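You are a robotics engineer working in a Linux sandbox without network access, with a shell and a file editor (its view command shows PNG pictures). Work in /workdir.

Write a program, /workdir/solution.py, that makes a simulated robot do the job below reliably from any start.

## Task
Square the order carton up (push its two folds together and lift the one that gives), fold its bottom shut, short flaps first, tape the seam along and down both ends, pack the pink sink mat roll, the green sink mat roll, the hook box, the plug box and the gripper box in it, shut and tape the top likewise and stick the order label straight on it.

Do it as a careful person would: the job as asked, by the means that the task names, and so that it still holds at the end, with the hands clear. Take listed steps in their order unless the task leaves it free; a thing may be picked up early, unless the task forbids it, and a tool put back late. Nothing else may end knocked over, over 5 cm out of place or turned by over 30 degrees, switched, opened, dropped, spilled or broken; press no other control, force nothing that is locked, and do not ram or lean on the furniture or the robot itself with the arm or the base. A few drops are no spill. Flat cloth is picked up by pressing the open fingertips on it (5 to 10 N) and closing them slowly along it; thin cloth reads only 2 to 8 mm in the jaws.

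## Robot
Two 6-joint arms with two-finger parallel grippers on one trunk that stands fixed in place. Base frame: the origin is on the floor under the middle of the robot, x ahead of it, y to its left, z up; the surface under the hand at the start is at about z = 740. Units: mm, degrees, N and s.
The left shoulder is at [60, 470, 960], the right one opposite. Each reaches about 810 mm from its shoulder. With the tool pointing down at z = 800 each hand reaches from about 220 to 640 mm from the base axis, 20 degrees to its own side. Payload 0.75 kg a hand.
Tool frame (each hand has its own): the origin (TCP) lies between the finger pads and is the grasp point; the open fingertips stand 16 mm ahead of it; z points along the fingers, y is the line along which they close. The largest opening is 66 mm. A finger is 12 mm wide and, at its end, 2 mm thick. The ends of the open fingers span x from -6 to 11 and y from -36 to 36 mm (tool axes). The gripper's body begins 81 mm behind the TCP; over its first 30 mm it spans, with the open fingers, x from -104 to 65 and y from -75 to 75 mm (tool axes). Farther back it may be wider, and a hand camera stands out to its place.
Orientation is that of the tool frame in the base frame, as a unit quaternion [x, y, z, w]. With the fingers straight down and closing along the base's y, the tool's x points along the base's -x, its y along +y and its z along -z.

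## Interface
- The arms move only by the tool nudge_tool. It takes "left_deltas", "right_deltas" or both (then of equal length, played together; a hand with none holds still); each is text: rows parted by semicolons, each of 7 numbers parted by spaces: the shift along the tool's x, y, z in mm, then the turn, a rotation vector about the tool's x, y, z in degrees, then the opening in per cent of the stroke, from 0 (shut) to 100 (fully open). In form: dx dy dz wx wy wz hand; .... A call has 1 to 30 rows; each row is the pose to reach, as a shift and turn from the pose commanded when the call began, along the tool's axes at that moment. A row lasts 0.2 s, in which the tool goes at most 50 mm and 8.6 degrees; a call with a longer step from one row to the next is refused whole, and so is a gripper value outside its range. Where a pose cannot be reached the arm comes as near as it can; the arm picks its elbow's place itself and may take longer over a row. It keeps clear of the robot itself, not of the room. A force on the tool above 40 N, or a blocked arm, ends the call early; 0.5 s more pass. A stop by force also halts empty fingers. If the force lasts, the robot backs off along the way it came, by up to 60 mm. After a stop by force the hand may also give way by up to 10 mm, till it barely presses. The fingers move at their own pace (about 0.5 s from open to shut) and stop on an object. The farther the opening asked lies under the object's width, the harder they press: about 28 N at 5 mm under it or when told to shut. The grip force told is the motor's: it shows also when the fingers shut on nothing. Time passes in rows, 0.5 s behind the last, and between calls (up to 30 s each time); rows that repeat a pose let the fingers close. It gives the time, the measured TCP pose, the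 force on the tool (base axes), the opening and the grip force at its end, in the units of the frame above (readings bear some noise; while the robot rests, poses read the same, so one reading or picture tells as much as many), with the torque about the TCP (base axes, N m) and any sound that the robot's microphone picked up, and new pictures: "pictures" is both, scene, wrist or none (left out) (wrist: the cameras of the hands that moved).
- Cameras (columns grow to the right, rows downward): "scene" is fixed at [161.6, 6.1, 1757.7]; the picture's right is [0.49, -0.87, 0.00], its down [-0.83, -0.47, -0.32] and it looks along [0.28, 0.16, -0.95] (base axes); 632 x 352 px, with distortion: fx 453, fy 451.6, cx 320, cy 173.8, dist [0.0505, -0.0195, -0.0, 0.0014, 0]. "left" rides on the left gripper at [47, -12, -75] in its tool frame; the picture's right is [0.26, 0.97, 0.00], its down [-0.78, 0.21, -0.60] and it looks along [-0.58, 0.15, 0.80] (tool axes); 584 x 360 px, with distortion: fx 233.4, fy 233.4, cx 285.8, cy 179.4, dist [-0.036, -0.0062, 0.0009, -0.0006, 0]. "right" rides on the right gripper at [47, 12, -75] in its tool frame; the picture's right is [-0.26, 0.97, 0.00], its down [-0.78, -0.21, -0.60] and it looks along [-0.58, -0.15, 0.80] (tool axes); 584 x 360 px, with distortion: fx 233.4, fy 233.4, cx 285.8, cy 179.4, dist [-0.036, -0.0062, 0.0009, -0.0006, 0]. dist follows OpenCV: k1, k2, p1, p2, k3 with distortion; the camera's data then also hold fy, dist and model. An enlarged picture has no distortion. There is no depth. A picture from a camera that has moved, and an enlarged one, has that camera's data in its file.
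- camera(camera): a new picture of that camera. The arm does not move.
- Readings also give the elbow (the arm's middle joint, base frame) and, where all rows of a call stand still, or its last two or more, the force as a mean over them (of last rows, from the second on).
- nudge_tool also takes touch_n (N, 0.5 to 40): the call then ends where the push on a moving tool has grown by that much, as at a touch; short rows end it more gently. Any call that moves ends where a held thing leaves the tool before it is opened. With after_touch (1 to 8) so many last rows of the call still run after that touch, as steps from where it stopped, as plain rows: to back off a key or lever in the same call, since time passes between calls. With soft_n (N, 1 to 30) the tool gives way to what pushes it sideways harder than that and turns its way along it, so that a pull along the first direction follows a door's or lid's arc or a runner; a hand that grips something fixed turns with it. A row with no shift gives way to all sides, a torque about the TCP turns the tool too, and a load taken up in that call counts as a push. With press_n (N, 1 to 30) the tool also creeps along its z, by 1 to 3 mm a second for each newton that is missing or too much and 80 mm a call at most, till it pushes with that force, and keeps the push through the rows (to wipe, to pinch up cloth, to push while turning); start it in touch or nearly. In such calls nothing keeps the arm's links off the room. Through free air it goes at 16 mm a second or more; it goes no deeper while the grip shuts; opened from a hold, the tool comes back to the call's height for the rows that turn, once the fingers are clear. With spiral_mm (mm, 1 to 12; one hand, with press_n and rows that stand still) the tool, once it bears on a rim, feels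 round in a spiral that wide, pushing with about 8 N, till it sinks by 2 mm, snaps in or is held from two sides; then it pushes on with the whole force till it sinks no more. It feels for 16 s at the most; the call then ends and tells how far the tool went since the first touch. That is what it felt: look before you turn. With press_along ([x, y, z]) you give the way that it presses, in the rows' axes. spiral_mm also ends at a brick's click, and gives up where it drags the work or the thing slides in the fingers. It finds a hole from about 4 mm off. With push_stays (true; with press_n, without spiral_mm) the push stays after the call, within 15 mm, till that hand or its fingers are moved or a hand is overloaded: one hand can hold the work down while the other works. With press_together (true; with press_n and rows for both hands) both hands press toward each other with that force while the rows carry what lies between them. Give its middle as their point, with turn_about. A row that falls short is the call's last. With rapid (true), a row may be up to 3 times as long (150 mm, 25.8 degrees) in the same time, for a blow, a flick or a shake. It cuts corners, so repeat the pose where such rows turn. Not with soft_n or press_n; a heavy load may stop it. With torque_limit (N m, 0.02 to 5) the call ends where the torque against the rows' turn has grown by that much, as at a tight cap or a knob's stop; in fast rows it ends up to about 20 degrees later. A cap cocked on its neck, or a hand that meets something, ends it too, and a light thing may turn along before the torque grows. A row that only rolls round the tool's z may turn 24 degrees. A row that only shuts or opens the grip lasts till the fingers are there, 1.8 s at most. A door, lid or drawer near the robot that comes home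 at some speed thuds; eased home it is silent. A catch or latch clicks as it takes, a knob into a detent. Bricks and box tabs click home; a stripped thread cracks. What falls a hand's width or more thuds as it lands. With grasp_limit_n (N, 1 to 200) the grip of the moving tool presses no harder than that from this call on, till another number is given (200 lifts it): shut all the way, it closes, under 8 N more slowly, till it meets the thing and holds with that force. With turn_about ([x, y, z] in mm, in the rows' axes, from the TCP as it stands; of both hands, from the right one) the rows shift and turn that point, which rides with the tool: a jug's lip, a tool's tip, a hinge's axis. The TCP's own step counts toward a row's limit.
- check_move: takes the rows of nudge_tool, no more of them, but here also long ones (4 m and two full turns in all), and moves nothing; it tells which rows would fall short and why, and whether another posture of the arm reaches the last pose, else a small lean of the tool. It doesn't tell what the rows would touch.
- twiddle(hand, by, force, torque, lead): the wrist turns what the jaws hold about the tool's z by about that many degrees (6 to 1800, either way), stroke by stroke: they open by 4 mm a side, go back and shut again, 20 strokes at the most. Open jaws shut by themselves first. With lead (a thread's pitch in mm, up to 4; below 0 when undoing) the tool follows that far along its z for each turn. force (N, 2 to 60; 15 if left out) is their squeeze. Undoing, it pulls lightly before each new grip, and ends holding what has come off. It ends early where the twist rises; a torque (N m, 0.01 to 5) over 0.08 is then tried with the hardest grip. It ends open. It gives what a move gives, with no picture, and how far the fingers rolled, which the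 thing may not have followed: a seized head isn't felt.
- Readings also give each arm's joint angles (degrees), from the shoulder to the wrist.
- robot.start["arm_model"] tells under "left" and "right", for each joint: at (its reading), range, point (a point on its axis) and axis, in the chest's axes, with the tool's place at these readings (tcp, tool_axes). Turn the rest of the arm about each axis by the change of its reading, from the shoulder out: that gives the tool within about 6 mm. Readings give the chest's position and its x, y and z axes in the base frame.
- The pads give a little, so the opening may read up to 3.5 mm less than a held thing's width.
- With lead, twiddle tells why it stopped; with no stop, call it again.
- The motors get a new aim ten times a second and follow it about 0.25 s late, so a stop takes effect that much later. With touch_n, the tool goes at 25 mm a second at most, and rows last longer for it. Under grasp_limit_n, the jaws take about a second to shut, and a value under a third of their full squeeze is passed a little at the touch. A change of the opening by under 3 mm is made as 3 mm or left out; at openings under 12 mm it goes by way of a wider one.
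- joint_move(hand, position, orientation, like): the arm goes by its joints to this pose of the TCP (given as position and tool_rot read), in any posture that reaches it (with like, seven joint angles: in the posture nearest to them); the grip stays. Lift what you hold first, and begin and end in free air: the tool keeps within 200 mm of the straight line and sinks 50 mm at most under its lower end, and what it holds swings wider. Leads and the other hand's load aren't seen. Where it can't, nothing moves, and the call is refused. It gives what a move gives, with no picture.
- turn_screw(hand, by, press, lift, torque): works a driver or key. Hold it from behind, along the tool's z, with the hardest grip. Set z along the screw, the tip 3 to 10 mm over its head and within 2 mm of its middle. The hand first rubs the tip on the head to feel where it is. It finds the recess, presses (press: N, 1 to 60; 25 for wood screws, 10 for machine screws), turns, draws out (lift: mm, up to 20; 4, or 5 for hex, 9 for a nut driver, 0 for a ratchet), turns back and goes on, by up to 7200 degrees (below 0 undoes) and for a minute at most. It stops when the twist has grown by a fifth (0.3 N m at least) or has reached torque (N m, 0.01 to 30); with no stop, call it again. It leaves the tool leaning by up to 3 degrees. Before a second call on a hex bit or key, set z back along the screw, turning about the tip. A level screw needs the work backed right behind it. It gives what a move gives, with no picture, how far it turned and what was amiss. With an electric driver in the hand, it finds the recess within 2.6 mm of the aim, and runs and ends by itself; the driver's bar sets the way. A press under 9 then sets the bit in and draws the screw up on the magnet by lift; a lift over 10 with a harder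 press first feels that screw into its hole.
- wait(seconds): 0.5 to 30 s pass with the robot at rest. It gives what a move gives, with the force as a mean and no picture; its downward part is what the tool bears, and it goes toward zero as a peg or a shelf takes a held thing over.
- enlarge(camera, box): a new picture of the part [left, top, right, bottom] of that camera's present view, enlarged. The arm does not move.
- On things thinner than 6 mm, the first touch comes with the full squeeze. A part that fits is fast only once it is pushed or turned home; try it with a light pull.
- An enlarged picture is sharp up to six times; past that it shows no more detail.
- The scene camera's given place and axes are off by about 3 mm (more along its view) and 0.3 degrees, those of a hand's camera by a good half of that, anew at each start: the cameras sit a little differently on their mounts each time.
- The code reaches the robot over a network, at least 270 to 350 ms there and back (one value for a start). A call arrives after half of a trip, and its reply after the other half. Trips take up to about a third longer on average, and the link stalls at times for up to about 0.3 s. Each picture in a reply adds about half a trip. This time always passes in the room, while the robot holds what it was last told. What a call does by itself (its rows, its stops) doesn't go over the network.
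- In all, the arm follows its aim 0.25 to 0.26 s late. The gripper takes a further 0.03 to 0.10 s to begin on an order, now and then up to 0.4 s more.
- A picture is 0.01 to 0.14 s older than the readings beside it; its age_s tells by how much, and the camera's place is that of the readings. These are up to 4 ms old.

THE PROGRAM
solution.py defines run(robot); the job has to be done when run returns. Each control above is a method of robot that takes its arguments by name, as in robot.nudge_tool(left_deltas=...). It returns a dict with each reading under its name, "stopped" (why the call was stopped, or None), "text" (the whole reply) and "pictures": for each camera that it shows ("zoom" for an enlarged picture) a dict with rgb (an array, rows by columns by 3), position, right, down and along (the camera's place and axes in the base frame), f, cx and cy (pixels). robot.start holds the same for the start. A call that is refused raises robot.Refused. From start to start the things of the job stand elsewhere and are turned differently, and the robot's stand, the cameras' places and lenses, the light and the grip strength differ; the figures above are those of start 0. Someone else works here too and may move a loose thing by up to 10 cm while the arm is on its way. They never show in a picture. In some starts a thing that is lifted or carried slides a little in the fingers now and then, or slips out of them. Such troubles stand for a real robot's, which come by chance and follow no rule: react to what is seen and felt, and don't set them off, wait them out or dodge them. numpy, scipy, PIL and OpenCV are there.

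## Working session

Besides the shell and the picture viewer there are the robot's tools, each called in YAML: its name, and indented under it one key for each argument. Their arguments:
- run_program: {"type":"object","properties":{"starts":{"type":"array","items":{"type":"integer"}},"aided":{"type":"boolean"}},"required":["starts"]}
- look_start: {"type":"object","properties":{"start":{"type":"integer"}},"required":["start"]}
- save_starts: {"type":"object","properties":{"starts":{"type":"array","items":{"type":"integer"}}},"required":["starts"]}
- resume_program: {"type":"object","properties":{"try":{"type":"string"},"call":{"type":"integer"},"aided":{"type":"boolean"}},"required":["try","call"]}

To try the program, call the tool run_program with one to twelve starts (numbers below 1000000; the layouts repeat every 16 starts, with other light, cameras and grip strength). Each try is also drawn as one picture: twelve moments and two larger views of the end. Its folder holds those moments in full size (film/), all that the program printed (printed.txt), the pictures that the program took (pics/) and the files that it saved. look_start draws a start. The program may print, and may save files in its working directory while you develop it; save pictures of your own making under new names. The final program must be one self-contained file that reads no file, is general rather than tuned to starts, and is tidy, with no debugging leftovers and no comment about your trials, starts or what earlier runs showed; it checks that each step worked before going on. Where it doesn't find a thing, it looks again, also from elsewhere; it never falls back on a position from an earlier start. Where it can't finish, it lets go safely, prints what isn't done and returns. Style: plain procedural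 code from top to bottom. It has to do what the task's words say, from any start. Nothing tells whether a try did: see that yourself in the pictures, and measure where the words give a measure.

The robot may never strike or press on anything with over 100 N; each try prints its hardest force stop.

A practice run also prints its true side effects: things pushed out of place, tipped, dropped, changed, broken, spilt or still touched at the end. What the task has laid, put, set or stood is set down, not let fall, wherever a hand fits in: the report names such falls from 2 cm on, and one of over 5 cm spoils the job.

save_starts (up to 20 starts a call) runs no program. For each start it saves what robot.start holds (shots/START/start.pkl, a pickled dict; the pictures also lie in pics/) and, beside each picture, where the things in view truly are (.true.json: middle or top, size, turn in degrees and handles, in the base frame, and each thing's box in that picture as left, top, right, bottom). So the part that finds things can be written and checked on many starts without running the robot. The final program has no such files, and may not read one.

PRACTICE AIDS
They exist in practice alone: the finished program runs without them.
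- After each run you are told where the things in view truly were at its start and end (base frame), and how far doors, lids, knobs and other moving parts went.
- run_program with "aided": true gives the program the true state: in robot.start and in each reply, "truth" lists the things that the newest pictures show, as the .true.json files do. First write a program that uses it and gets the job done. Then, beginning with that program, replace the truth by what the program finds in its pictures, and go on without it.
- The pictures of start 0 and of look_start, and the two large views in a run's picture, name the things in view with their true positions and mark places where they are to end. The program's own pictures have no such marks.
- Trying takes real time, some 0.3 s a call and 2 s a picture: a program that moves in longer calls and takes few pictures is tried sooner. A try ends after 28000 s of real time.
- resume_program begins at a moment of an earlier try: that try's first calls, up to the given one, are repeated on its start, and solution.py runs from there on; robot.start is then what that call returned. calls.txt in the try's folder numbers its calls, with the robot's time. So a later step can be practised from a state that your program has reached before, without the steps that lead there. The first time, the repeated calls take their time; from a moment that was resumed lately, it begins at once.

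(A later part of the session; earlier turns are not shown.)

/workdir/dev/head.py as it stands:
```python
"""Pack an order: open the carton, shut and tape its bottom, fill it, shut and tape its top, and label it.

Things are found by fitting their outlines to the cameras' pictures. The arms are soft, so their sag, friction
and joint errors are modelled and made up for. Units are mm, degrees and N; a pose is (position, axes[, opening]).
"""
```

run_program:
  starts: [96,97,98,99,100,101,102,103,104,105,106,107]
  aided: false

```text
start 96: the program ran to its end; ended at 1858 s after 998 calls; force stops 0; side effects: none; picture: runs/093_start96/film.png
truly, at the start (base frame, mm): sink mat roll middle [434.0, 317.0, 760.0], turned -169.0 degrees; order carton inside top [395.0, 120.0, 828.0], turned -90.0 degrees; sink mat roll middle [459.0, 409.0, 760.0], turned 176.0 degrees; hook box middle [349.0, -274.0, 757.0], turned 10.0 degrees; plug box middle [463.0, -256.0, 757.0], turned -83.0 degrees; gripper box middle [543.0, -245.0, 755.0], turned 88.0 degrees; order label middle [657.0, 324.0, 815.0], turned -77.0 degrees; order carton back bottom flap middle [346.0, -50.0, 752.0], turned to 0.0 degrees (shut 90.0, open 0.0); order carton left bottom flap middle [350.0, 155.0, 749.0], turned to 0.0 degrees (shut 90.0, open 0.0); order carton left wall middle [440.0, 155.0, 749.0], turned to 2.0 degrees (shut 90.0, open 0.0); order carton back wall middle [440.0, -50.0, 752.0], turned to 178.0 degrees (shut 90.0, open 0.0); order carton front bottom flap middle [346.0, 120.0, 742.0], turned to 0.0 degrees (shut 90.0, open 0.0); order carton left top flap middle [530.0, 155.0, 749.0], turned to 0.0 degrees (shut 90.0, open 0.0); order carton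 front top flap middle [534.0, 120.0, 742.0], turned to 0.0 degrees (shut 90.0, open 0.0); order carton back top flap middle [534.0, -50.0, 752.0], turned to 0.0 degrees (shut 90.0, open 0.0); stock tape roll middle [430.0, 530.0, 764.0], turned -90.0 degrees
truly, at the end (base frame, mm): order carton middle [408.0, 79.0, 792.0], turned 1.0 degrees; order label middle [407.0, 34.0, 845.0], turned -89.0 degrees; door lever middle [139.0, 672.0, 1021.0], turned to -0.0 degrees (shut 0.0, open 40.0); stock tape roll middle [430.0, 530.0, 764.0], turned -90.0 degrees; red tape gun middle [458.0, -411.0, 769.0], turned 1.0 degrees
truly, parts that move: order carton back bottom flap turns from 90 (shut) to 0 (open) degrees: 0 at the start, -107 to 90.3 on the way, 90 at the end; order carton left bottom flap turns from 90 (shut) to 0 (open) degrees: 0 at the start, 0 to 125.1 on the way, 89.7 at the end; order carton left wall turns from 90 (shut) to 0 (open) degrees: 2 at the start, 2 to 135 on the way, 89.7 at the end; order carton back wall turns from 90 (shut) to 0 (open) degrees: 178 at the start, 45 to 178 on the way, 90.3 at the end; order carton front bottom flap turns from 90 (shut) to 0 (open) degrees: 0 at the start, -103.9 to 90.3 on the way, 90 at the end; order carton left top flap turns from 90 (shut) to 0 (open) degrees: 0 at the start, 0 to 125.7 on the way, 90 at the end; order carton front top flap turns from 90 (shut) to 0 (open) degrees: 0 at the start, -108.9 to 90.3 on the way, 90.3 at the end; order carton back top flap turns from 90 (shut) to 0 (open) degrees: 0 at the start, -106.4 to 90.3 on the way, 90.2 at the end
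Done: find the carton.
Done: square the carton up.
Done: stand it bottom up.
Done: shut and tape the bottom.
Done: turn the carton over.
Done: pack the goods.
Done: shut and tape the top.
Done: stick the label on.

start 97: the program ran to its end; ended at 1847 s after 1008 calls; force stops 0; side effects: none; picture: runs/093_start97/film.png
truly, at the start (base frame, mm): sink mat roll middle [464.0, 300.0, 760.0], turned -169.0 degrees; order carton inside top [351.0, 92.0, 828.0], turned -93.0 degrees; sink mat roll middle [426.0, 419.0, 760.0], turned 2.0 degrees; hook box middle [350.0, -241.0, 757.0], turned -23.0 degrees; plug box middle [447.0, -239.0, 757.0], turned -1.0 degrees; gripper box middle [533.0, -231.0, 755.0], turned 5.0 degrees; order label middle [645.0, 316.0, 815.0], turned -77.0 degrees; order carton back wall middle [388.0, -80.0, 752.0], turned to 178.0 degrees (shut 90.0, open 0.0); order carton back bottom flap middle [294.0, -75.0, 752.0], turned to 0.0 degrees (shut 90.0, open 0.0); order carton left wall middle [397.0, 125.0, 749.0], turned to 2.0 degrees (shut 90.0, open 0.0); order carton left bottom flap middle [308.0, 129.0, 749.0], turned to 0.0 degrees (shut 90.0, open 0.0); order carton front bottom flap middle [302.0, 94.0, 742.0], turned to 0.0 degrees (shut 90.0, open 0.0); order carton back top flap middle [482.0, -84.0, 752.0], turned to 0.0 degrees (shut 90.0, open 0.0); order carton left top flap middle [487.0, 121.0, 749.0], turned to 0.0 degrees (shut 90.0, open 0.0); order carton front top flap middle [490.0, 86.0, 742.0], turned to 0.0 degrees (shut 90.0, open 0.0); label feeder middle [671.0, 321.0, 777.0], turned -77.0 degrees
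truly, at the end (base frame, mm): order carton middle [396.0, 80.0, 792.0], turned 1.0 degrees; order label middle [405.0, 35.0, 845.0], turned -89.0 degrees; door lever middle [139.0, 672.0, 1021.0], turned to -0.0 degrees (shut 0.0, open 40.0); stock tape roll middle [430.0, 530.0, 764.0], turned -90.0 degrees; red tape gun middle [463.0, -366.0, 769.0], turned -6.0 degrees
truly, parts that move: order carton back wall turns from 90 (shut) to 0 (open) degrees: 178 at the start, 45 to 178 on the way, 90.7 at the end; order carton back bottom flap turns from 90 (shut) to 0 (open) degrees: 0 at the start, -104.8 to 90.3 on the way, 90 at the end; order carton left wall turns from 90 (shut) to 0 (open) degrees: 2 at the start, 2 to 135 on the way, 89.3 at the end; order carton left bottom flap turns from 90 (shut) to 0 (open) degrees: 0 at the start, 0 to 125.2 on the way, 89.7 at the end; order carton front bottom flap turns from 90 (shut) to 0 (open) degrees: 0 at the start, -108.6 to 90.3 on the way, 90 at the end; order carton back top flap turns from 90 (shut) to 0 (open) degrees: 0 at the start, -107.3 to 90.3 on the way, 90.2 at the end; order carton left top flap turns from 90 (shut) to 0 (open) degrees: 0 at the start, 0 to 122.6 on the way, 90 at the end; order carton front top flap turns from 90 (shut) to 0 (open) degrees: 0 at the start, -105.6 to 90.3 on the way, 90.2 at the end
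Done: find the carton.
Done: square the carton up.
Done: stand it bottom up.
Done: shut and tape the bottom.
Done: turn the carton over.
Done: pack the goods.
Done: shut and tape the top.
Done: stick the label on.

start 98: the program ran to its end; ended at 1763 s after 940 calls; force stops 0; side effects: none; picture: runs/093_start98/film.png
truly, at the start (base frame, mm): sink mat roll middle [400.0, 328.0, 760.0], turned 179.0 degrees; order carton inside top [395.0, 120.0, 828.0], turned -90.0 degrees; sink mat roll middle [410.0, 385.0, 760.0], turned 0.0 degrees; hook box middle [345.0, -230.0, 757.0], turned 0.0 degrees; plug box middle [440.0, -230.0, 757.0], turned 0.0 degrees; gripper box middle [518.0, -221.0, 755.0], turned 173.0 degrees; order label middle [620.0, 330.0, 815.0], turned -90.0 degrees; order carton left wall middle [440.0, 155.0, 749.0], turned to 2.0 degrees (shut 90.0, open 0.0); order carton left bottom flap middle [350.0, 155.0, 749.0], turned to 0.0 degrees (shut 90.0, open 0.0); order carton left top flap middle [530.0, 155.0, 749.0], turned to 0.0 degrees (shut 90.0, open 0.0); order carton front bottom flap middle [346.0, 120.0, 742.0], turned to 0.0 degrees (shut 90.0, open 0.0); order carton front top flap middle [534.0, 120.0, 742.0], turned to 0.0 degrees (shut 90.0, open 0.0); label feeder middle [646.0, 330.0, 777.0], turned -90.0 degrees; order carton back bottom flap middle [346.0, -50.0, 752.0], turned to 0.0 degrees (shut 90.0, open 0.0); stock tape roll middle [430.0, 530.0, 764.0], turned -90.0 degrees; order carton back wall middle [440.0, -50.0, 752.0], turned to 178.0 degrees (shut 90.0, open 0.0)
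truly, at the end (base frame, mm): order carton middle [403.0, 86.0, 792.0], turned 0.0 degrees; order label middle [406.0, 43.0, 845.0], turned -90.0 degrees; door lever middle [139.0, 672.0, 1021.0], turned to -0.0 degrees (shut 0.0, open 40.0); stock tape roll middle [430.0, 530.0, 764.0], turned -90.0 degrees; red tape gun middle [459.0, -353.0, 769.0], turned 2.0 degrees
truly, parts that move: order carton left wall turns from 90 (shut) to 0 (open) degrees: 2 at the start, 2 to 135 on the way, 89.2 at the end; order carton left bottom flap turns from 90 (shut) to 0 (open) degrees: 0 at the start, 0 to 125.7 on the way, 89.7 at the end; order carton left top flap turns from 90 (shut) to 0 (open) degrees: 0 at the start, 0 to 124.1 on the way, 90 at the end; order carton front bottom flap turns from 90 (shut) to 0 (open) degrees: 0 at the start, -105.6 to 90.3 on the way, 90 at the end; order carton front top flap turns from 90 (shut) to 0 (open) degrees: 0 at the start, -107.3 to 90.3 on the way, 90.3 at the end; order carton back bottom flap turns from 90 (shut) to 0 (open) degrees: 0 at the start, -107.6 to 90.3 on the way, 90 at the end; order carton back wall turns from 90 (shut) to 0 (open) degrees: 178 at the start, 45 to 178 on the way, 90.8 at the end; door lever turns from 0 (shut) to 40 (open) degrees: -0 at the start, -0 to -0 on the way, -0 at the end
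Done: find the carton.
Done: square the carton up.
Done: stand it bottom up.
Done: shut and tape the bottom.
Done: turn the carton over.
Done: pack the goods.
Done: shut and tape the top.
Done: stick the label on.

start 99: the program ran to its end; ended at 2332 s after 1310 calls; force stops 0; side effects: none; picture: runs/093_start99/film.png
truly, at the start (base frame, mm): sink mat roll middle [410.0, 310.0, 760.0], turned 0.0 degrees; order carton inside top [395.0, 120.0, 828.0], turned -90.0 degrees; sink mat roll middle [410.0, 385.0, 760.0], turned 0.0 degrees; hook box middle [295.0, -224.0, 757.0], turned 79.0 degrees; plug box middle [440.0, -230.0, 757.0], turned 0.0 degrees; gripper box middle [561.0, -235.0, 755.0], turned -12.0 degrees; order label middle [620.0, 330.0, 815.0], turned -90.0 degrees; order carton back bottom flap middle [346.0, -50.0, 752.0], turned to 0.0 degrees (shut 90.0, open 0.0); order carton back wall middle [440.0, -50.0, 752.0], turned to 178.0 degrees (shut 90.0, open 0.0); order carton left bottom flap middle [350.0, 155.0, 749.0], turned to 0.0 degrees (shut 90.0, open 0.0); order carton back top flap middle [534.0, -50.0, 752.0], turned to 0.0 degrees (shut 90.0, open 0.0); order carton left wall middle [440.0, 155.0, 749.0], turned to 2.0 degrees (shut 90.0, open 0.0); order carton front bottom flap middle [346.0, 120.0, 742.0], turned to 0.0 degrees (shut 90.0, open 0.0); order carton left top flap middle [530.0, 155.0, 749.0], turned to 0.0 degrees (shut 90.0, open 0.0); red tape gun middle [458.0, -358.0, 769.0], turned 5.0 degrees; order carton front top flap middle [534.0, 120.0, 742.0], turned to 0.0 degrees (shut 90.0, open 0.0)
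truly, at the end (base frame, mm): order carton middle [405.0, 82.0, 792.0], turned 0.0 degrees; order label middle [408.0, 39.0, 845.0], turned -90.0 degrees; door lever middle [139.0, 672.0, 1021.0], turned to -0.0 degrees (shut 0.0, open 40.0); stock tape roll middle [430.0, 530.0, 764.0], turned -90.0 degrees; red tape gun middle [468.0, -345.0, 769.0], turned 5.0 degrees
truly, parts that move: order carton back bottom flap turns from 90 (shut) to 0 (open) degrees: 0 at the start, -106.6 to 90.3 on the way, 90 at the end; order carton back wall turns from 90 (shut) to 0 (open) degrees: 178 at the start, 45 to 178 on the way, 90.2 at the end; order carton left bottom flap turns from 90 (shut) to 0 (open) degrees: 0 at the start, 0 to 125.2 on the way, 89.7 at the end; order carton back top flap turns from 90 (shut) to 0 (open) degrees: 0 at the start, -108 to 90.3 on the way, 90.2 at the end; order carton left wall turns from 90 (shut) to 0 (open) degrees: 2 at the start, 2 to 135 on the way, 89.8 at the end; order carton front bottom flap turns from 90 (shut) to 0 (open) degrees: 0 at the start, -106.7 to 90.3 on the way, 90 at the end; order carton left top flap turns from 90 (shut) to 0 (open) degrees: 0 at the start, 0 to 125.7 on the way, 90 at the end; order carton front top flap turns from 90 (shut) to 0 (open) degrees: 0 at the start, -107.7 to 90.3 on the way, 90.3 at the end
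Done: find the carton.
Done: square the carton up.
Done: stand it bottom up.
Done: shut and tape the bottom.
Done: turn the carton over.
Done: pack the goods.
Done: shut and tape the top.
Done: stick the label on.

start 100: the program ran to its end; ended at 1794 s after 971 calls; force stops 0; side effects: none; picture: runs/093_start100/film.png
truly, at the start (base frame, mm): sink mat roll middle [410.0, 310.0, 760.0], turned 0.0 degrees; order carton inside top [395.0, 120.0, 828.0], turned -90.0 degrees; sink mat roll middle [446.0, 405.0, 760.0], turned 162.0 degrees; hook box middle [345.0, -230.0, 757.0], turned 0.0 degrees; plug box middle [460.0, -238.0, 757.0], turned 88.0 degrees; gripper box middle [547.0, -227.0, 755.0], turned -175.0 degrees; order label middle [620.0, 330.0, 815.0], turned -90.0 degrees; order carton back bottom flap middle [346.0, -50.0, 752.0], turned to 0.0 degrees (shut 90.0, open 0.0); order carton back wall middle [440.0, -50.0, 752.0], turned to 178.0 degrees (shut 90.0, open 0.0); order carton left wall middle [440.0, 155.0, 749.0], turned to 2.0 degrees (shut 90.0, open 0.0); order carton left bottom flap middle [350.0, 155.0, 749.0], turned to 0.0 degrees (shut 90.0, open 0.0); order carton left top flap middle [530.0, 155.0, 749.0], turned to 0.0 degrees (shut 90.0, open 0.0); order carton front bottom flap middle [346.0, 120.0, 742.0], turned to 0.0 degrees (shut 90.0, open 0.0); order carton back top flap middle [534.0, -50.0, 752.0], turned to 0.0 degrees (shut 90.0, open 0.0); order carton front top flap middle [534.0, 120.0, 742.0], turned to 0.0 degrees (shut 90.0, open 0.0); label feeder middle [646.0, 330.0, 777.0], turned -90.0 degrees
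truly, at the end (base frame, mm): order carton middle [408.0, 87.0, 792.0], turned 0.0 degrees; order label middle [414.0, 42.0, 845.0], turned -90.0 degrees; door lever middle [139.0, 672.0, 1021.0], turned to -0.0 degrees (shut 0.0, open 40.0); stock tape roll middle [430.0, 530.0, 764.0], turned -90.0 degrees
truly, parts that move: order carton back bottom flap turns from 90 (shut) to 0 (open) degrees: 0 at the start, -108.1 to 90.3 on the way, 90 at the end; order carton back wall turns from 90 (shut) to 0 (open) degrees: 178 at the start, 45 to 178 on the way, 90.7 at the end; order carton left wall turns from 90 (shut) to 0 (open) degrees: 2 at the start, 2 to 135 on the way, 89.3 at the end; order carton left bottom flap turns from 90 (shut) to 0 (open) degrees: 0 at the start, -0.1 to 127.6 on the way, 89.7 at the end; order carton left top flap turns from 90 (shut) to 0 (open) degrees: 0 at the start, 0 to 125.7 on the way, 90 at the end; order carton front bottom flap turns from 90 (shut) to 0 (open) degrees: 0 at the start, -104.9 to 90.3 on the way, 90 at the end; order carton back top flap turns from 90 (shut) to 0 (open) degrees: 0 at the start, -106.8 to 90.3 on the way, 90.2 at the end; order carton front top flap turns from 90 (shut) to 0 (open) degrees: 0 at the start, -108 to 90.3 on the way, 90.3 at the end
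Done: find the carton.
Done: square the carton up.
Done: stand it bottom up.
Done: shut and tape the bottom.
Done: turn the carton over.
Done: pack the goods.
Done: shut and tape the top.
Done: stick the label on.

start 101: the program ran to its end; ended at 931 s after 496 calls; force stops 0; side effects: none; picture: runs/093_start101/film.png
truly, at the start (base frame, mm): sink mat roll middle [510.0, 293.0, 760.0], turned -5.0 degrees; order carton inside top [356.0, 105.0, 828.0], turned -85.0 degrees; sink mat roll middle [503.0, 373.0, 760.0], turned 5.0 degrees; hook box middle [347.0, -226.0, 757.0], turned 8.0 degrees; plug box middle [450.0, -229.0, 757.0], turned 22.0 degrees; gripper box middle [541.0, -266.0, 755.0], turned 25.0 degrees; order label middle [687.0, 328.0, 815.0], turned -90.0 degrees; order carton back bottom flap middle [321.0, -68.0, 752.0], turned to 0.0 degrees (shut 90.0, open 0.0); order carton back wall middle [415.0, -60.0, 752.0], turned to 178.0 degrees (shut 90.0, open 0.0); order carton front bottom flap middle [307.0, 101.0, 742.0], turned to 0.0 degrees (shut 90.0, open 0.0); order carton left bottom flap middle [308.0, 136.0, 749.0], turned to 0.0 degrees (shut 90.0, open 0.0); order carton back top flap middle [508.0, -52.0, 752.0], turned to 0.0 degrees (shut 90.0, open 0.0); order carton left wall middle [398.0, 144.0, 749.0], turned to 2.0 degrees (shut 90.0, open 0.0); order carton left top flap middle [487.0, 152.0, 749.0], turned to 0.0 degrees (shut 90.0, open 0.0); order carton front top flap middle [494.0, 117.0, 742.0], turned to 0.0 degrees (shut 90.0, open 0.0); stock tape roll middle [430.0, 530.0, 764.0], turned -90.0 degrees
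truly, at the end (base frame, mm): order carton middle [383.0, -100.0, 876.0], turned -15.0 degrees; sink mat roll middle [510.0, 293.0, 760.0], turned -5.0 degrees; order carton inside top [405.0, -16.0, 921.0], turned -15.0 degrees; sink mat roll middle [503.0, 373.0, 760.0], turned 5.0 degrees; hook box middle [347.0, -226.0, 757.0], turned 8.0 degrees; plug box middle [450.0, -229.0, 757.0], turned 22.0 degrees; gripper box middle [541.0, -266.0, 755.0], turned 25.0 degrees; order label middle [687.0, 328.0, 815.0], turned -90.0 degrees; door lever middle [139.0, 672.0, 1021.0], turned to -0.0 degrees (shut 0.0, open 40.0); stock tape roll middle [430.0, 530.0, 764.0], turned -90.0 degrees
truly, parts that move: order carton back bottom flap turns from 90 (shut) to 0 (open) degrees: 0 at the start, -106.7 to 90.3 on the way, 90.3 at the end; order carton back wall turns from 90 (shut) to 0 (open) degrees: 178 at the start, 45 to 178 on the way, 89.8 at the end; order carton front bottom flap turns from 90 (shut) to 0 (open) degrees: 0 at the start, -105.2 to 90.3 on the way, 90.3 at the end; order carton left bottom flap turns from 90 (shut) to 0 (open) degrees: 0 at the start, 0 to 123.7 on the way, 90 at the end; order carton back top flap turns from 90 (shut) to 0 (open) degrees: 0 at the start, -2.9 to 1.3 on the way, -0.5 at the end; order carton left wall turns from 90 (shut) to 0 (open) degrees: 2 at the start, 2 to 135 on the way, 90.2 at the end; order carton left top flap turns from 90 (shut) to 0 (open) degrees: 0 at the start, 0 to 0 on the way, 0 at the end; order carton front top flap turns from 90 (shut) to 0 (open) degrees: 0 at the start, 0 to 4.8 on the way, 0.7 at the end
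Done: find the carton.
Done: square the carton up.
Done: stand it bottom up.
Stopped, as the tape gun was not found. Not done: shut and tape the bottom; turn the carton over; pack the goods; shut and tape the top; stick the label on.

start 102: the program ran to its end; ended at 1774 s after 953 calls; force stops 0; side effects: none; picture: runs/093_start102/film.png
truly, at the start (base frame, mm): sink mat roll middle [372.0, 313.0, 760.0], turned -173.0 degrees; order carton inside top [395.0, 120.0, 828.0], turned -90.0 degrees; sink mat roll middle [410.0, 385.0, 760.0], turned 0.0 degrees; hook box middle [345.0, -230.0, 757.0], turned 0.0 degrees; plug box middle [440.0, -230.0, 757.0], turned 0.0 degrees; gripper box middle [530.0, -230.0, 755.0], turned 0.0 degrees; order label middle [620.0, 330.0, 815.0], turned -90.0 degrees; order carton back bottom flap middle [346.0, -50.0, 752.0], turned to 0.0 degrees (shut 90.0, open 0.0); order carton back wall middle [440.0, -50.0, 752.0], turned to 178.0 degrees (shut 90.0, open 0.0); order carton left bottom flap middle [350.0, 155.0, 749.0], turned to 0.0 degrees (shut 90.0, open 0.0); order carton left wall middle [440.0, 155.0, 749.0], turned to 2.0 degrees (shut 90.0, open 0.0); order carton front bottom flap middle [346.0, 120.0, 742.0], turned to 0.0 degrees (shut 90.0, open 0.0); order carton back top flap middle [534.0, -50.0, 752.0], turned to 0.0 degrees (shut 90.0, open 0.0); order carton left top flap middle [530.0, 155.0, 749.0], turned to 0.0 degrees (shut 90.0, open 0.0); order carton front top flap middle [534.0, 120.0, 742.0], turned to 0.0 degrees (shut 90.0, open 0.0); red tape gun middle [459.0, -358.0, 769.0], turned 5.0 degrees
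truly, at the end (base frame, mm): order carton middle [401.0, 80.0, 792.0], turned 0.0 degrees; order label middle [407.0, 39.0, 845.0], turned -89.0 degrees; door lever middle [139.0, 672.0, 1021.0], turned to -0.0 degrees (shut 0.0, open 40.0); stock tape roll middle [430.0, 530.0, 764.0], turned -90.0 degrees; red tape gun middle [458.0, -362.0, 769.0], turned 5.0 degrees
truly, parts that move: order carton back bottom flap turns from 90 (shut) to 0 (open) degrees: 0 at the start, -106.4 to 90.3 on the way, 90 at the end; order carton back wall turns from 90 (shut) to 0 (open) degrees: 178 at the start, 45 to 178 on the way, 90.6 at the end; order carton left bottom flap turns from 90 (shut) to 0 (open) degrees: 0 at the start, 0 to 126.3 on the way, 89.7 at the end; order carton left wall turns from 90 (shut) to 0 (open) degrees: 2 at the start, 2 to 135 on the way, 89.4 at the end; order carton front bottom flap turns from 90 (shut) to 0 (open) degrees: 0 at the start, -105.3 to 90.3 on the way, 90 at the end; order carton back top flap turns from 90 (shut) to 0 (open) degrees: 0 at the start, -104.4 to 90.3 on the way, 90.2 at the end; order carton left top flap turns from 90 (shut) to 0 (open) degrees: 0 at the start, 0 to 124.2 on the way, 90 at the end; order carton front top flap turns from 90 (shut) to 0 (open) degrees: 0 at the start, -107 to 90.3 on the way, 90.2 at the end
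Done: find the carton.
Done: square the carton up.
Done: stand it bottom up.
Done: shut and tape the bottom.
Done: turn the carton over.
Done: pack the goods.
Done: shut and tape the top.
Done: stick the label on.

start 103: the program ran to its end; ended at 2239 s after 1306 calls; force stops 0; side effects: none; picture: runs/093_start103/film.png
truly, at the start (base frame, mm): order carton middle [440.0, 120.0, 742.0], turned -90.0 degrees; sink mat roll middle [410.0, 310.0, 760.0], turned 0.0 degrees; order carton inside top [395.0, 120.0, 828.0], turned -90.0 degrees; sink mat roll middle [363.0, 403.0, 760.0], turned -174.0 degrees; hook box middle [345.0, -230.0, 757.0], turned 0.0 degrees; plug box middle [440.0, -230.0, 757.0], turned 0.0 degrees; gripper box middle [530.0, -230.0, 755.0], turned 0.0 degrees; order label middle [620.0, 330.0, 815.0], turned -90.0 degrees; order carton back bottom flap middle [346.0, -50.0, 752.0], turned to 0.0 degrees (shut 90.0, open 0.0); order carton back wall middle [440.0, -50.0, 752.0], turned to 178.0 degrees (shut 90.0, open 0.0); stock tape roll middle [430.0, 530.0, 764.0], turned -90.0 degrees; order carton left wall middle [440.0, 155.0, 749.0], turned to 2.0 degrees (shut 90.0, open 0.0); order carton left bottom flap middle [350.0, 155.0, 749.0], turned to 0.0 degrees (shut 90.0, open 0.0); label feeder middle [646.0, 330.0, 777.0], turned -90.0 degrees; order carton left top flap middle [530.0, 155.0, 749.0], turned to 0.0 degrees (shut 90.0, open 0.0); order carton front bottom flap middle [346.0, 120.0, 742.0], turned to 0.0 degrees (shut 90.0, open 0.0)
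truly, at the end (base frame, mm): order carton middle [401.0, 75.0, 792.0], turned 0.0 degrees; order label middle [401.0, 32.0, 845.0], turned -91.0 degrees; door lever middle [139.0, 672.0, 1021.0], turned to -0.0 degrees (shut 0.0, open 40.0); stock tape roll middle [430.0, 530.0, 764.0], turned -90.0 degrees; red tape gun middle [466.0, -351.0, 769.0], turned 3.0 degrees
truly, parts that move: order carton back bottom flap turns from 90 (shut) to 0 (open) degrees: 0 at the start, -106.3 to 90.3 on the way, 90 at the end; order carton back wall turns from 90 (shut) to 0 (open) degrees: 178 at the start, 45 to 178 on the way, 90.9 at the end; order carton left wall turns from 90 (shut) to 0 (open) degrees: 2 at the start, 2 to 135 on the way, 89.1 at the end; order carton left bottom flap turns from 90 (shut) to 0 (open) degrees: 0 at the start, -0.1 to 124.9 on the way, 89.7 at the end; order carton left top flap turns from 90 (shut) to 0 (open) degrees: 0 at the start, 0 to 125.5 on the way, 90 at the end; order carton front bottom flap turns from 90 (shut) to 0 (open) degrees: 0 at the start, -106.9 to 90.3 on the way, 90 at the end; door lever turns from 0 (shut) to 40 (open) degrees: -0 at the start, -0 to -0 on the way, -0 at the end; order carton front top flap turns from 90 (shut) to 0 (open) degrees: 0 at the start, -106.4 to 90.3 on the way, 90.2 at the end
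Done: find the carton.
Done: square the carton up.
Done: stand it bottom up.
Done: shut and tape the bottom.
Done: turn the carton over.
Done: pack the goods.
Done: shut and tape the top.
Done: stick the label on.

start 104: the program ran to its end; ended at 2169 s after 1229 calls; force stops 0; side effects: none; picture: runs/093_start104/film.png
truly, at the start (base frame, mm): order carton middle [440.0, 120.0, 742.0], turned -90.0 degrees; sink mat roll middle [447.0, 309.0, 760.0], turned 1.0 degrees; order carton inside top [395.0, 120.0, 828.0], turned -90.0 degrees; sink mat roll middle [457.0, 407.0, 760.0], turned 16.0 degrees; hook box middle [345.0, -230.0, 757.0], turned 0.0 degrees; plug box middle [440.0, -230.0, 757.0], turned 0.0 degrees; gripper box middle [530.0, -230.0, 755.0], turned 0.0 degrees; order label middle [620.0, 330.0, 815.0], turned -90.0 degrees; order carton back bottom flap middle [346.0, -50.0, 752.0], turned to 0.0 degrees (shut 90.0, open 0.0); order carton back wall middle [440.0, -50.0, 752.0], turned to 178.0 degrees (shut 90.0, open 0.0); order carton back top flap middle [534.0, -50.0, 752.0], turned to 0.0 degrees (shut 90.0, open 0.0); stock tape roll middle [430.0, 530.0, 764.0], turned -90.0 degrees; label feeder middle [646.0, 330.0, 777.0], turned -90.0 degrees; order carton front bottom flap middle [346.0, 120.0, 742.0], turned to 0.0 degrees (shut 90.0, open 0.0); order carton left bottom flap middle [350.0, 155.0, 749.0], turned to 0.0 degrees (shut 90.0, open 0.0); order carton left wall middle [440.0, 155.0, 749.0], turned to 2.0 degrees (shut 90.0, open 0.0)
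truly, at the end (base frame, mm): order carton middle [401.0, 81.0, 792.0], turned 1.0 degrees; order label middle [402.0, 36.0, 845.0], turned -90.0 degrees; door lever middle [139.0, 672.0, 1021.0], turned to -0.0 degrees (shut 0.0, open 40.0); stock tape roll middle [430.0, 530.0, 764.0], turned -90.0 degrees; red tape gun middle [452.0, -355.0, 769.0], turned 5.0 degrees
truly, parts that move: order carton back bottom flap turns from 90 (shut) to 0 (open) degrees: 0 at the start, -106.5 to 90.3 on the way, 90 at the end; order carton back wall turns from 90 (shut) to 0 (open) degrees: 178 at the start, 45 to 178 on the way, 90.7 at the end; order carton back top flap turns from 90 (shut) to 0 (open) degrees: 0 at the start, -106.8 to 90.3 on the way, 90.2 at the end; order carton front bottom flap turns from 90 (shut) to 0 (open) degrees: 0 at the start, -107.4 to 90.3 on the way, 90 at the end; order carton left bottom flap turns from 90 (shut) to 0 (open) degrees: 0 at the start, 0 to 123.4 on the way, 89.7 at the end; order carton left wall turns from 90 (shut) to 0 (open) degrees: 2 at the start, 2 to 135 on the way, 89.3 at the end; order carton left top flap turns from 90 (shut) to 0 (open) degrees: 0 at the start, 0 to 124.8 on the way, 90 at the end; door lever turns from 0 (shut) to 40 (open) degrees: -0 at the start, -0 to -0 on the way, -0 at the end
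Done: find the carton.
Done: square the carton up.
Done: stand it bottom up.
Done: shut and tape the bottom.
Done: turn the carton over.
Done: pack the goods.
Done: shut and tape the top.
Done: stick the label on.

start 105: the program ran to its end; ended at 1692 s after 946 calls; force stops 0; side effects: none; picture: runs/093_start105/film.png
truly, at the start (base frame, mm): sink mat roll middle [410.0, 310.0, 760.0], turned 0.0 degrees; order carton inside top [395.0, 120.0, 828.0], turned -90.0 degrees; sink mat roll middle [410.0, 385.0, 760.0], turned 0.0 degrees; hook box middle [323.0, -220.0, 757.0], turned -175.0 degrees; plug box middle [440.0, -230.0, 757.0], turned 0.0 degrees; gripper box middle [530.0, -230.0, 755.0], turned 0.0 degrees; order label middle [620.0, 330.0, 815.0], turned -90.0 degrees; order carton left bottom flap middle [350.0, 155.0, 749.0], turned to 0.0 degrees (shut 90.0, open 0.0); order carton back bottom flap middle [346.0, -50.0, 752.0], turned to 0.0 degrees (shut 90.0, open 0.0); order carton left wall middle [440.0, 155.0, 749.0], turned to 2.0 degrees (shut 90.0, open 0.0); order carton front bottom flap middle [346.0, 120.0, 742.0], turned to 0.0 degrees (shut 90.0, open 0.0); order carton back wall middle [440.0, -50.0, 752.0], turned to 178.0 degrees (shut 90.0, open 0.0); order carton left top flap middle [530.0, 155.0, 749.0], turned to 0.0 degrees (shut 90.0, open 0.0); order carton front top flap middle [534.0, 120.0, 742.0], turned to 0.0 degrees (shut 90.0, open 0.0); order carton back top flap middle [534.0, -50.0, 752.0], turned to 0.0 degrees (shut 90.0, open 0.0); label feeder middle [646.0, 330.0, 777.0], turned -90.0 degrees
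truly, at the end (base frame, mm): order carton middle [407.0, 75.0, 792.0], turned 1.0 degrees; order label middle [408.0, 28.0, 845.0], turned -89.0 degrees; door lever middle [139.0, 672.0, 1021.0], turned to -0.0 degrees (shut 0.0, open 40.0); stock tape roll middle [430.0, 530.0, 764.0], turned -90.0 degrees; red tape gun middle [455.0, -352.0, 769.0], turned 0.0 degrees
truly, parts that move: order carton left bottom flap turns from 90 (shut) to 0 (open) degrees: 0 at the start, 0 to 126.8 on the way, 89.7 at the end; order carton back bottom flap turns from 90 (shut) to 0 (open) degrees: 0 at the start, -109.1 to 90.3 on the way, 90 at the end; order carton left wall turns from 90 (shut) to 0 (open) degrees: 2 at the start, 2 to 135 on the way, 89 at the end; order carton front bottom flap turns from 90 (shut) to 0 (open) degrees: 0 at the start, -104 to 90.3 on the way, 90 at the end; order carton back wall turns from 90 (shut) to 0 (open) degrees: 178 at the start, 45 to 178 on the way, 91 at the end; order carton left top flap turns from 90 (shut) to 0 (open) degrees: 0 at the start, 0 to 126 on the way, 90 at the end; order carton front top flap turns from 90 (shut) to 0 (open) degrees: 0 at the start, -111.1 to 90.3 on the way, 90.3 at the end; order carton back top flap turns from 90 (shut) to 0 (open) degrees: 0 at the start, -104.5 to 90.3 on the way, 90.2 at the end
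Done: find the carton.
Done: square the carton up.
Done: stand it bottom up.
Done: shut and tape the bottom.
Done: turn the carton over.
Done: pack the goods.
Done: shut and tape the top.
Done: stick the label on.

start 106: the program ran to its end; ended at 2078 s after 1094 calls; force stops 0; side effects: none; picture: runs/093_start106/film.png
truly, at the start (base frame, mm): sink mat roll middle [448.0, 290.0, 760.0], turned -10.0 degrees; order carton inside top [393.0, 97.0, 828.0], turned -94.0 degrees; sink mat roll middle [460.0, 385.0, 760.0], turned 14.0 degrees; hook box middle [350.0, -243.0, 757.0], turned -4.0 degrees; plug box middle [451.0, -240.0, 757.0], turned -7.0 degrees; gripper box middle [529.0, -228.0, 755.0], turned 0.0 degrees; order label middle [641.0, 360.0, 815.0], turned -96.0 degrees; order carton left bottom flap middle [350.0, 135.0, 749.0], turned to 0.0 degrees (shut 90.0, open 0.0); order carton back bottom flap middle [330.0, -69.0, 752.0], turned to 0.0 degrees (shut 90.0, open 0.0); order carton left wall middle [440.0, 128.0, 749.0], turned to 2.0 degrees (shut 90.0, open 0.0); order carton front bottom flap middle [344.0, 101.0, 742.0], turned to 0.0 degrees (shut 90.0, open 0.0); order carton back wall middle [424.0, -76.0, 752.0], turned to 178.0 degrees (shut 90.0, open 0.0); order carton left top flap middle [530.0, 121.0, 749.0], turned to 0.0 degrees (shut 90.0, open 0.0); order carton front top flap middle [531.0, 86.0, 742.0], turned to 0.0 degrees (shut 90.0, open 0.0); order carton back top flap middle [517.0, -84.0, 752.0], turned to 0.0 degrees (shut 90.0, open 0.0); stock tape roll middle [430.0, 530.0, 764.0], turned -90.0 degrees
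truly, at the end (base frame, mm): order carton middle [399.0, 81.0, 792.0], turned 0.0 degrees; order label middle [404.0, 36.0, 845.0], turned -90.0 degrees; door lever middle [139.0, 672.0, 1021.0], turned to -0.0 degrees (shut 0.0, open 40.0); stock tape roll middle [430.0, 530.0, 764.0], turned -90.0 degrees
truly, parts that move: order carton left bottom flap turns from 90 (shut) to 0 (open) degrees: 0 at the start, 0 to 122.9 on the way, 89.7 at the end; order carton back bottom flap turns from 90 (shut) to 0 (open) degrees: 0 at the start, -105.2 to 90.3 on the way, 90 at the end; order carton left wall turns from 90 (shut) to 0 (open) degrees: 2 at the start, 2 to 135 on the way, 89.8 at the end; order carton front bottom flap turns from 90 (shut) to 0 (open) degrees: 0 at the start, -105.1 to 90.3 on the way, 90 at the end; order carton back wall turns from 90 (shut) to 0 (open) degrees: 178 at the start, 45 to 178 on the way, 90.2 at the end; order carton left top flap turns from 90 (shut) to 0 (open) degrees: 0 at the start, 0 to 123.8 on the way, 90 at the end; order carton front top flap turns from 90 (shut) to 0 (open) degrees: 0 at the start, -107.1 to 90.3 on the way, 90.2 at the end; order carton back top flap turns from 90 (shut) to 0 (open) degrees: 0 at the start, -105.9 to 90.3 on the way, 90.1 at the end
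Done: find the carton.
Done: square the carton up.
Done: stand it bottom up.
Done: shut and tape the bottom.
Done: turn the carton over.
Done: pack the goods.
Done: shut and tape the top.
Done: stick the label on.

start 107: the program ran to its end; ended at 711 s after 393 calls; force stops 0; side effects: none; picture: runs/093_start107/film.png
truly, at the start (base frame, mm): sink mat roll middle [519.0, 307.0, 760.0], turned -176.0 degrees; order carton inside top [412.0, 128.0, 828.0], turned -99.0 degrees; sink mat roll middle [452.0, 393.0, 760.0], turned -2.0 degrees; hook box middle [375.0, -235.0, 757.0], turned -18.0 degrees; plug box middle [500.0, -243.0, 757.0], turned 11.0 degrees; gripper box middle [581.0, -220.0, 755.0], turned -1.0 degrees; order label middle [717.0, 345.0, 815.0], turned -72.0 degrees; order carton back bottom flap middle [337.0, -33.0, 752.0], turned to 0.0 degrees (shut 90.0, open 0.0); order carton right bottom flap middle [335.0, -68.0, 745.0], turned to -0.0 degrees (shut 90.0, open 0.0); order carton left bottom flap middle [373.0, 169.0, 749.0], turned to 0.0 degrees (shut 90.0, open 0.0); order carton back wall middle [430.0, -47.0, 752.0], turned to 178.0 degrees (shut 90.0, open 0.0); order carton front bottom flap middle [363.0, 135.0, 742.0], turned to 0.0 degrees (shut 90.0, open 0.0); order carton right wall middle [424.0, -82.0, 745.0], turned to 2.0 degrees (shut 90.0, open 0.0); order carton left wall middle [461.0, 155.0, 749.0], turned to 2.0 degrees (shut 90.0, open 0.0); order carton left top flap middle [550.0, 142.0, 749.0], turned to 0.0 degrees (shut 90.0, open 0.0); order carton back top flap middle [522.0, -62.0, 752.0], turned to 0.0 degrees (shut 90.0, open 0.0)
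truly, at the end (base frame, mm): order carton middle [355.0, 69.0, 876.0], turned -178.0 degrees; sink mat roll middle [519.0, 307.0, 760.0], turned -176.0 degrees; order carton inside top [358.0, -18.0, 921.0], turned -178.0 degrees; sink mat roll middle [452.0, 393.0, 760.0], turned -2.0 degrees; hook box middle [375.0, -235.0, 757.0], turned -18.0 degrees; plug box middle [500.0, -243.0, 757.0], turned 11.0 degrees; gripper box middle [581.0, -220.0, 755.0], turned -1.0 degrees; order label middle [717.0, 345.0, 815.0], turned -72.0 degrees; door lever middle [189.0, 672.0, 1021.0], turned to -0.0 degrees (shut 0.0, open 40.0); door middle [-100.0, 672.0, 999.0], turned to 0.0 degrees (shut 0.0, open 100.0); stock tape roll middle [480.0, 530.0, 764.0], turned -90.0 degrees; order carton front bottom flap middle [356.0, 38.0, 957.0], turned to 45.7 degrees (shut 90.0, open 0.0)
truly, parts that move: order carton back bottom flap turns from 90 (shut) to 0 (open) degrees: 0 at the start, -109.7 to 90.3 on the way, 45.4 at the end; order carton right bottom flap turns from 90 (shut) to 0 (open) degrees: -0 at the start, -0 to 128.2 on the way, 87.4 at the end; order carton left bottom flap turns from 90 (shut) to 0 (open) degrees: 0 at the start, 0 to 126.7 on the way, 87.4 at the end; order carton back wall turns from 90 (shut) to 0 (open) degrees: 178 at the start, 45 to 178 on the way, 90.5 at the end; order carton front bottom flap turns from 90 (shut) to 0 (open) degrees: 0 at the start, -107.7 to 90.3 on the way, 45.7 at the end; order carton right wall turns from 90 (shut) to 0 (open) degrees: 2 at the start, 2 to 135 on the way, 89.5 at the end; order carton left wall turns from 90 (shut) to 0 (open) degrees: 2 at the start, 2 to 135 on the way, 89.5 at the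 end; order carton left top flap turns from 90 (shut) to 0 (open) degrees: 0 at the start, 0 to 0 on the way, 0 at the end
Done: find the carton.
Done: square the carton up.
Done: stand it bottom up.
Stopped, as the tape does not take on the seam. Not done: shut and tape the bottom; turn the carton over; pack the goods; shut and tape the top; stick the label on.
```

```bash
cd /workdir; cmp solution.py final_093.py; for s in 101 107; do echo == $s; ls runs/093_start$s runs/093_start$s/film | head -40 | tr '\n' ' '; ls runs/093_start$s/pics | grep -c png; done; sed -n 300,420p runs/093_start101/calls.txt | cut -c1-70 | grep -v nudge | head -80
```

```text
== 101
runs/093_start101: calls.txt film film.png pics printed.txt solution.py  runs/093_start101/film: 00_0s.png 01_47s.png 02_76s.png 03_119s.png 04_177s.png 05_222s.png 06_308s.png 07_385s.png 08_536s.png 09_732s.png 10_814s.png 11_931s.png 133
== 107
runs/093_start107: calls.txt film film.png pics printed.txt solution.py  runs/093_start107/film: 00_0s.png 01_28s.png 02_62s.png 03_107s.png 04_134s.png 05_168s.png 06_213s.png 07_268s.png 08_337s.png 09_463s.png 10_571s.png 11_711s.png 115
300 589.6 s camera
310 607.3 s camera
311 607.9 s enlarge
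312 608.3 s camera
313 609.0 s camera
316 613.7 s camera
317 614.3 s enlarge
318 614.8 s camera
321 619.2 s camera
322 619.8 s enlarge
323 620.2 s camera
328 625.9 s camera
330 627.7 s camera
331 628.3 s enlarge
332 628.7 s camera
337 634.4 s camera
339 636.2 s camera
340 636.8 s enlarge
341 637.2 s camera
346 643.1 s camera
349 647.1 s camera
350 647.6 s enlarge
351 648.1 s camera
371 686.0 s camera
376 693.1 s camera
377 693.6 s enlarge
380 701.9 s camera
383 707.5 s camera
386 712.6 s camera
387 714.7 s enlarge
390 721.8 s camera
393 727.3 s camera
396 732.4 s camera
399 739.8 s camera
402 745.8 s camera
405 753.3 s enlarge
408 760.4 s camera
411 767.7 s camera
412 768.1 s enlarge
414 769.8 s camera
417 777.1 s enlarge
420 784.2 s camera
```

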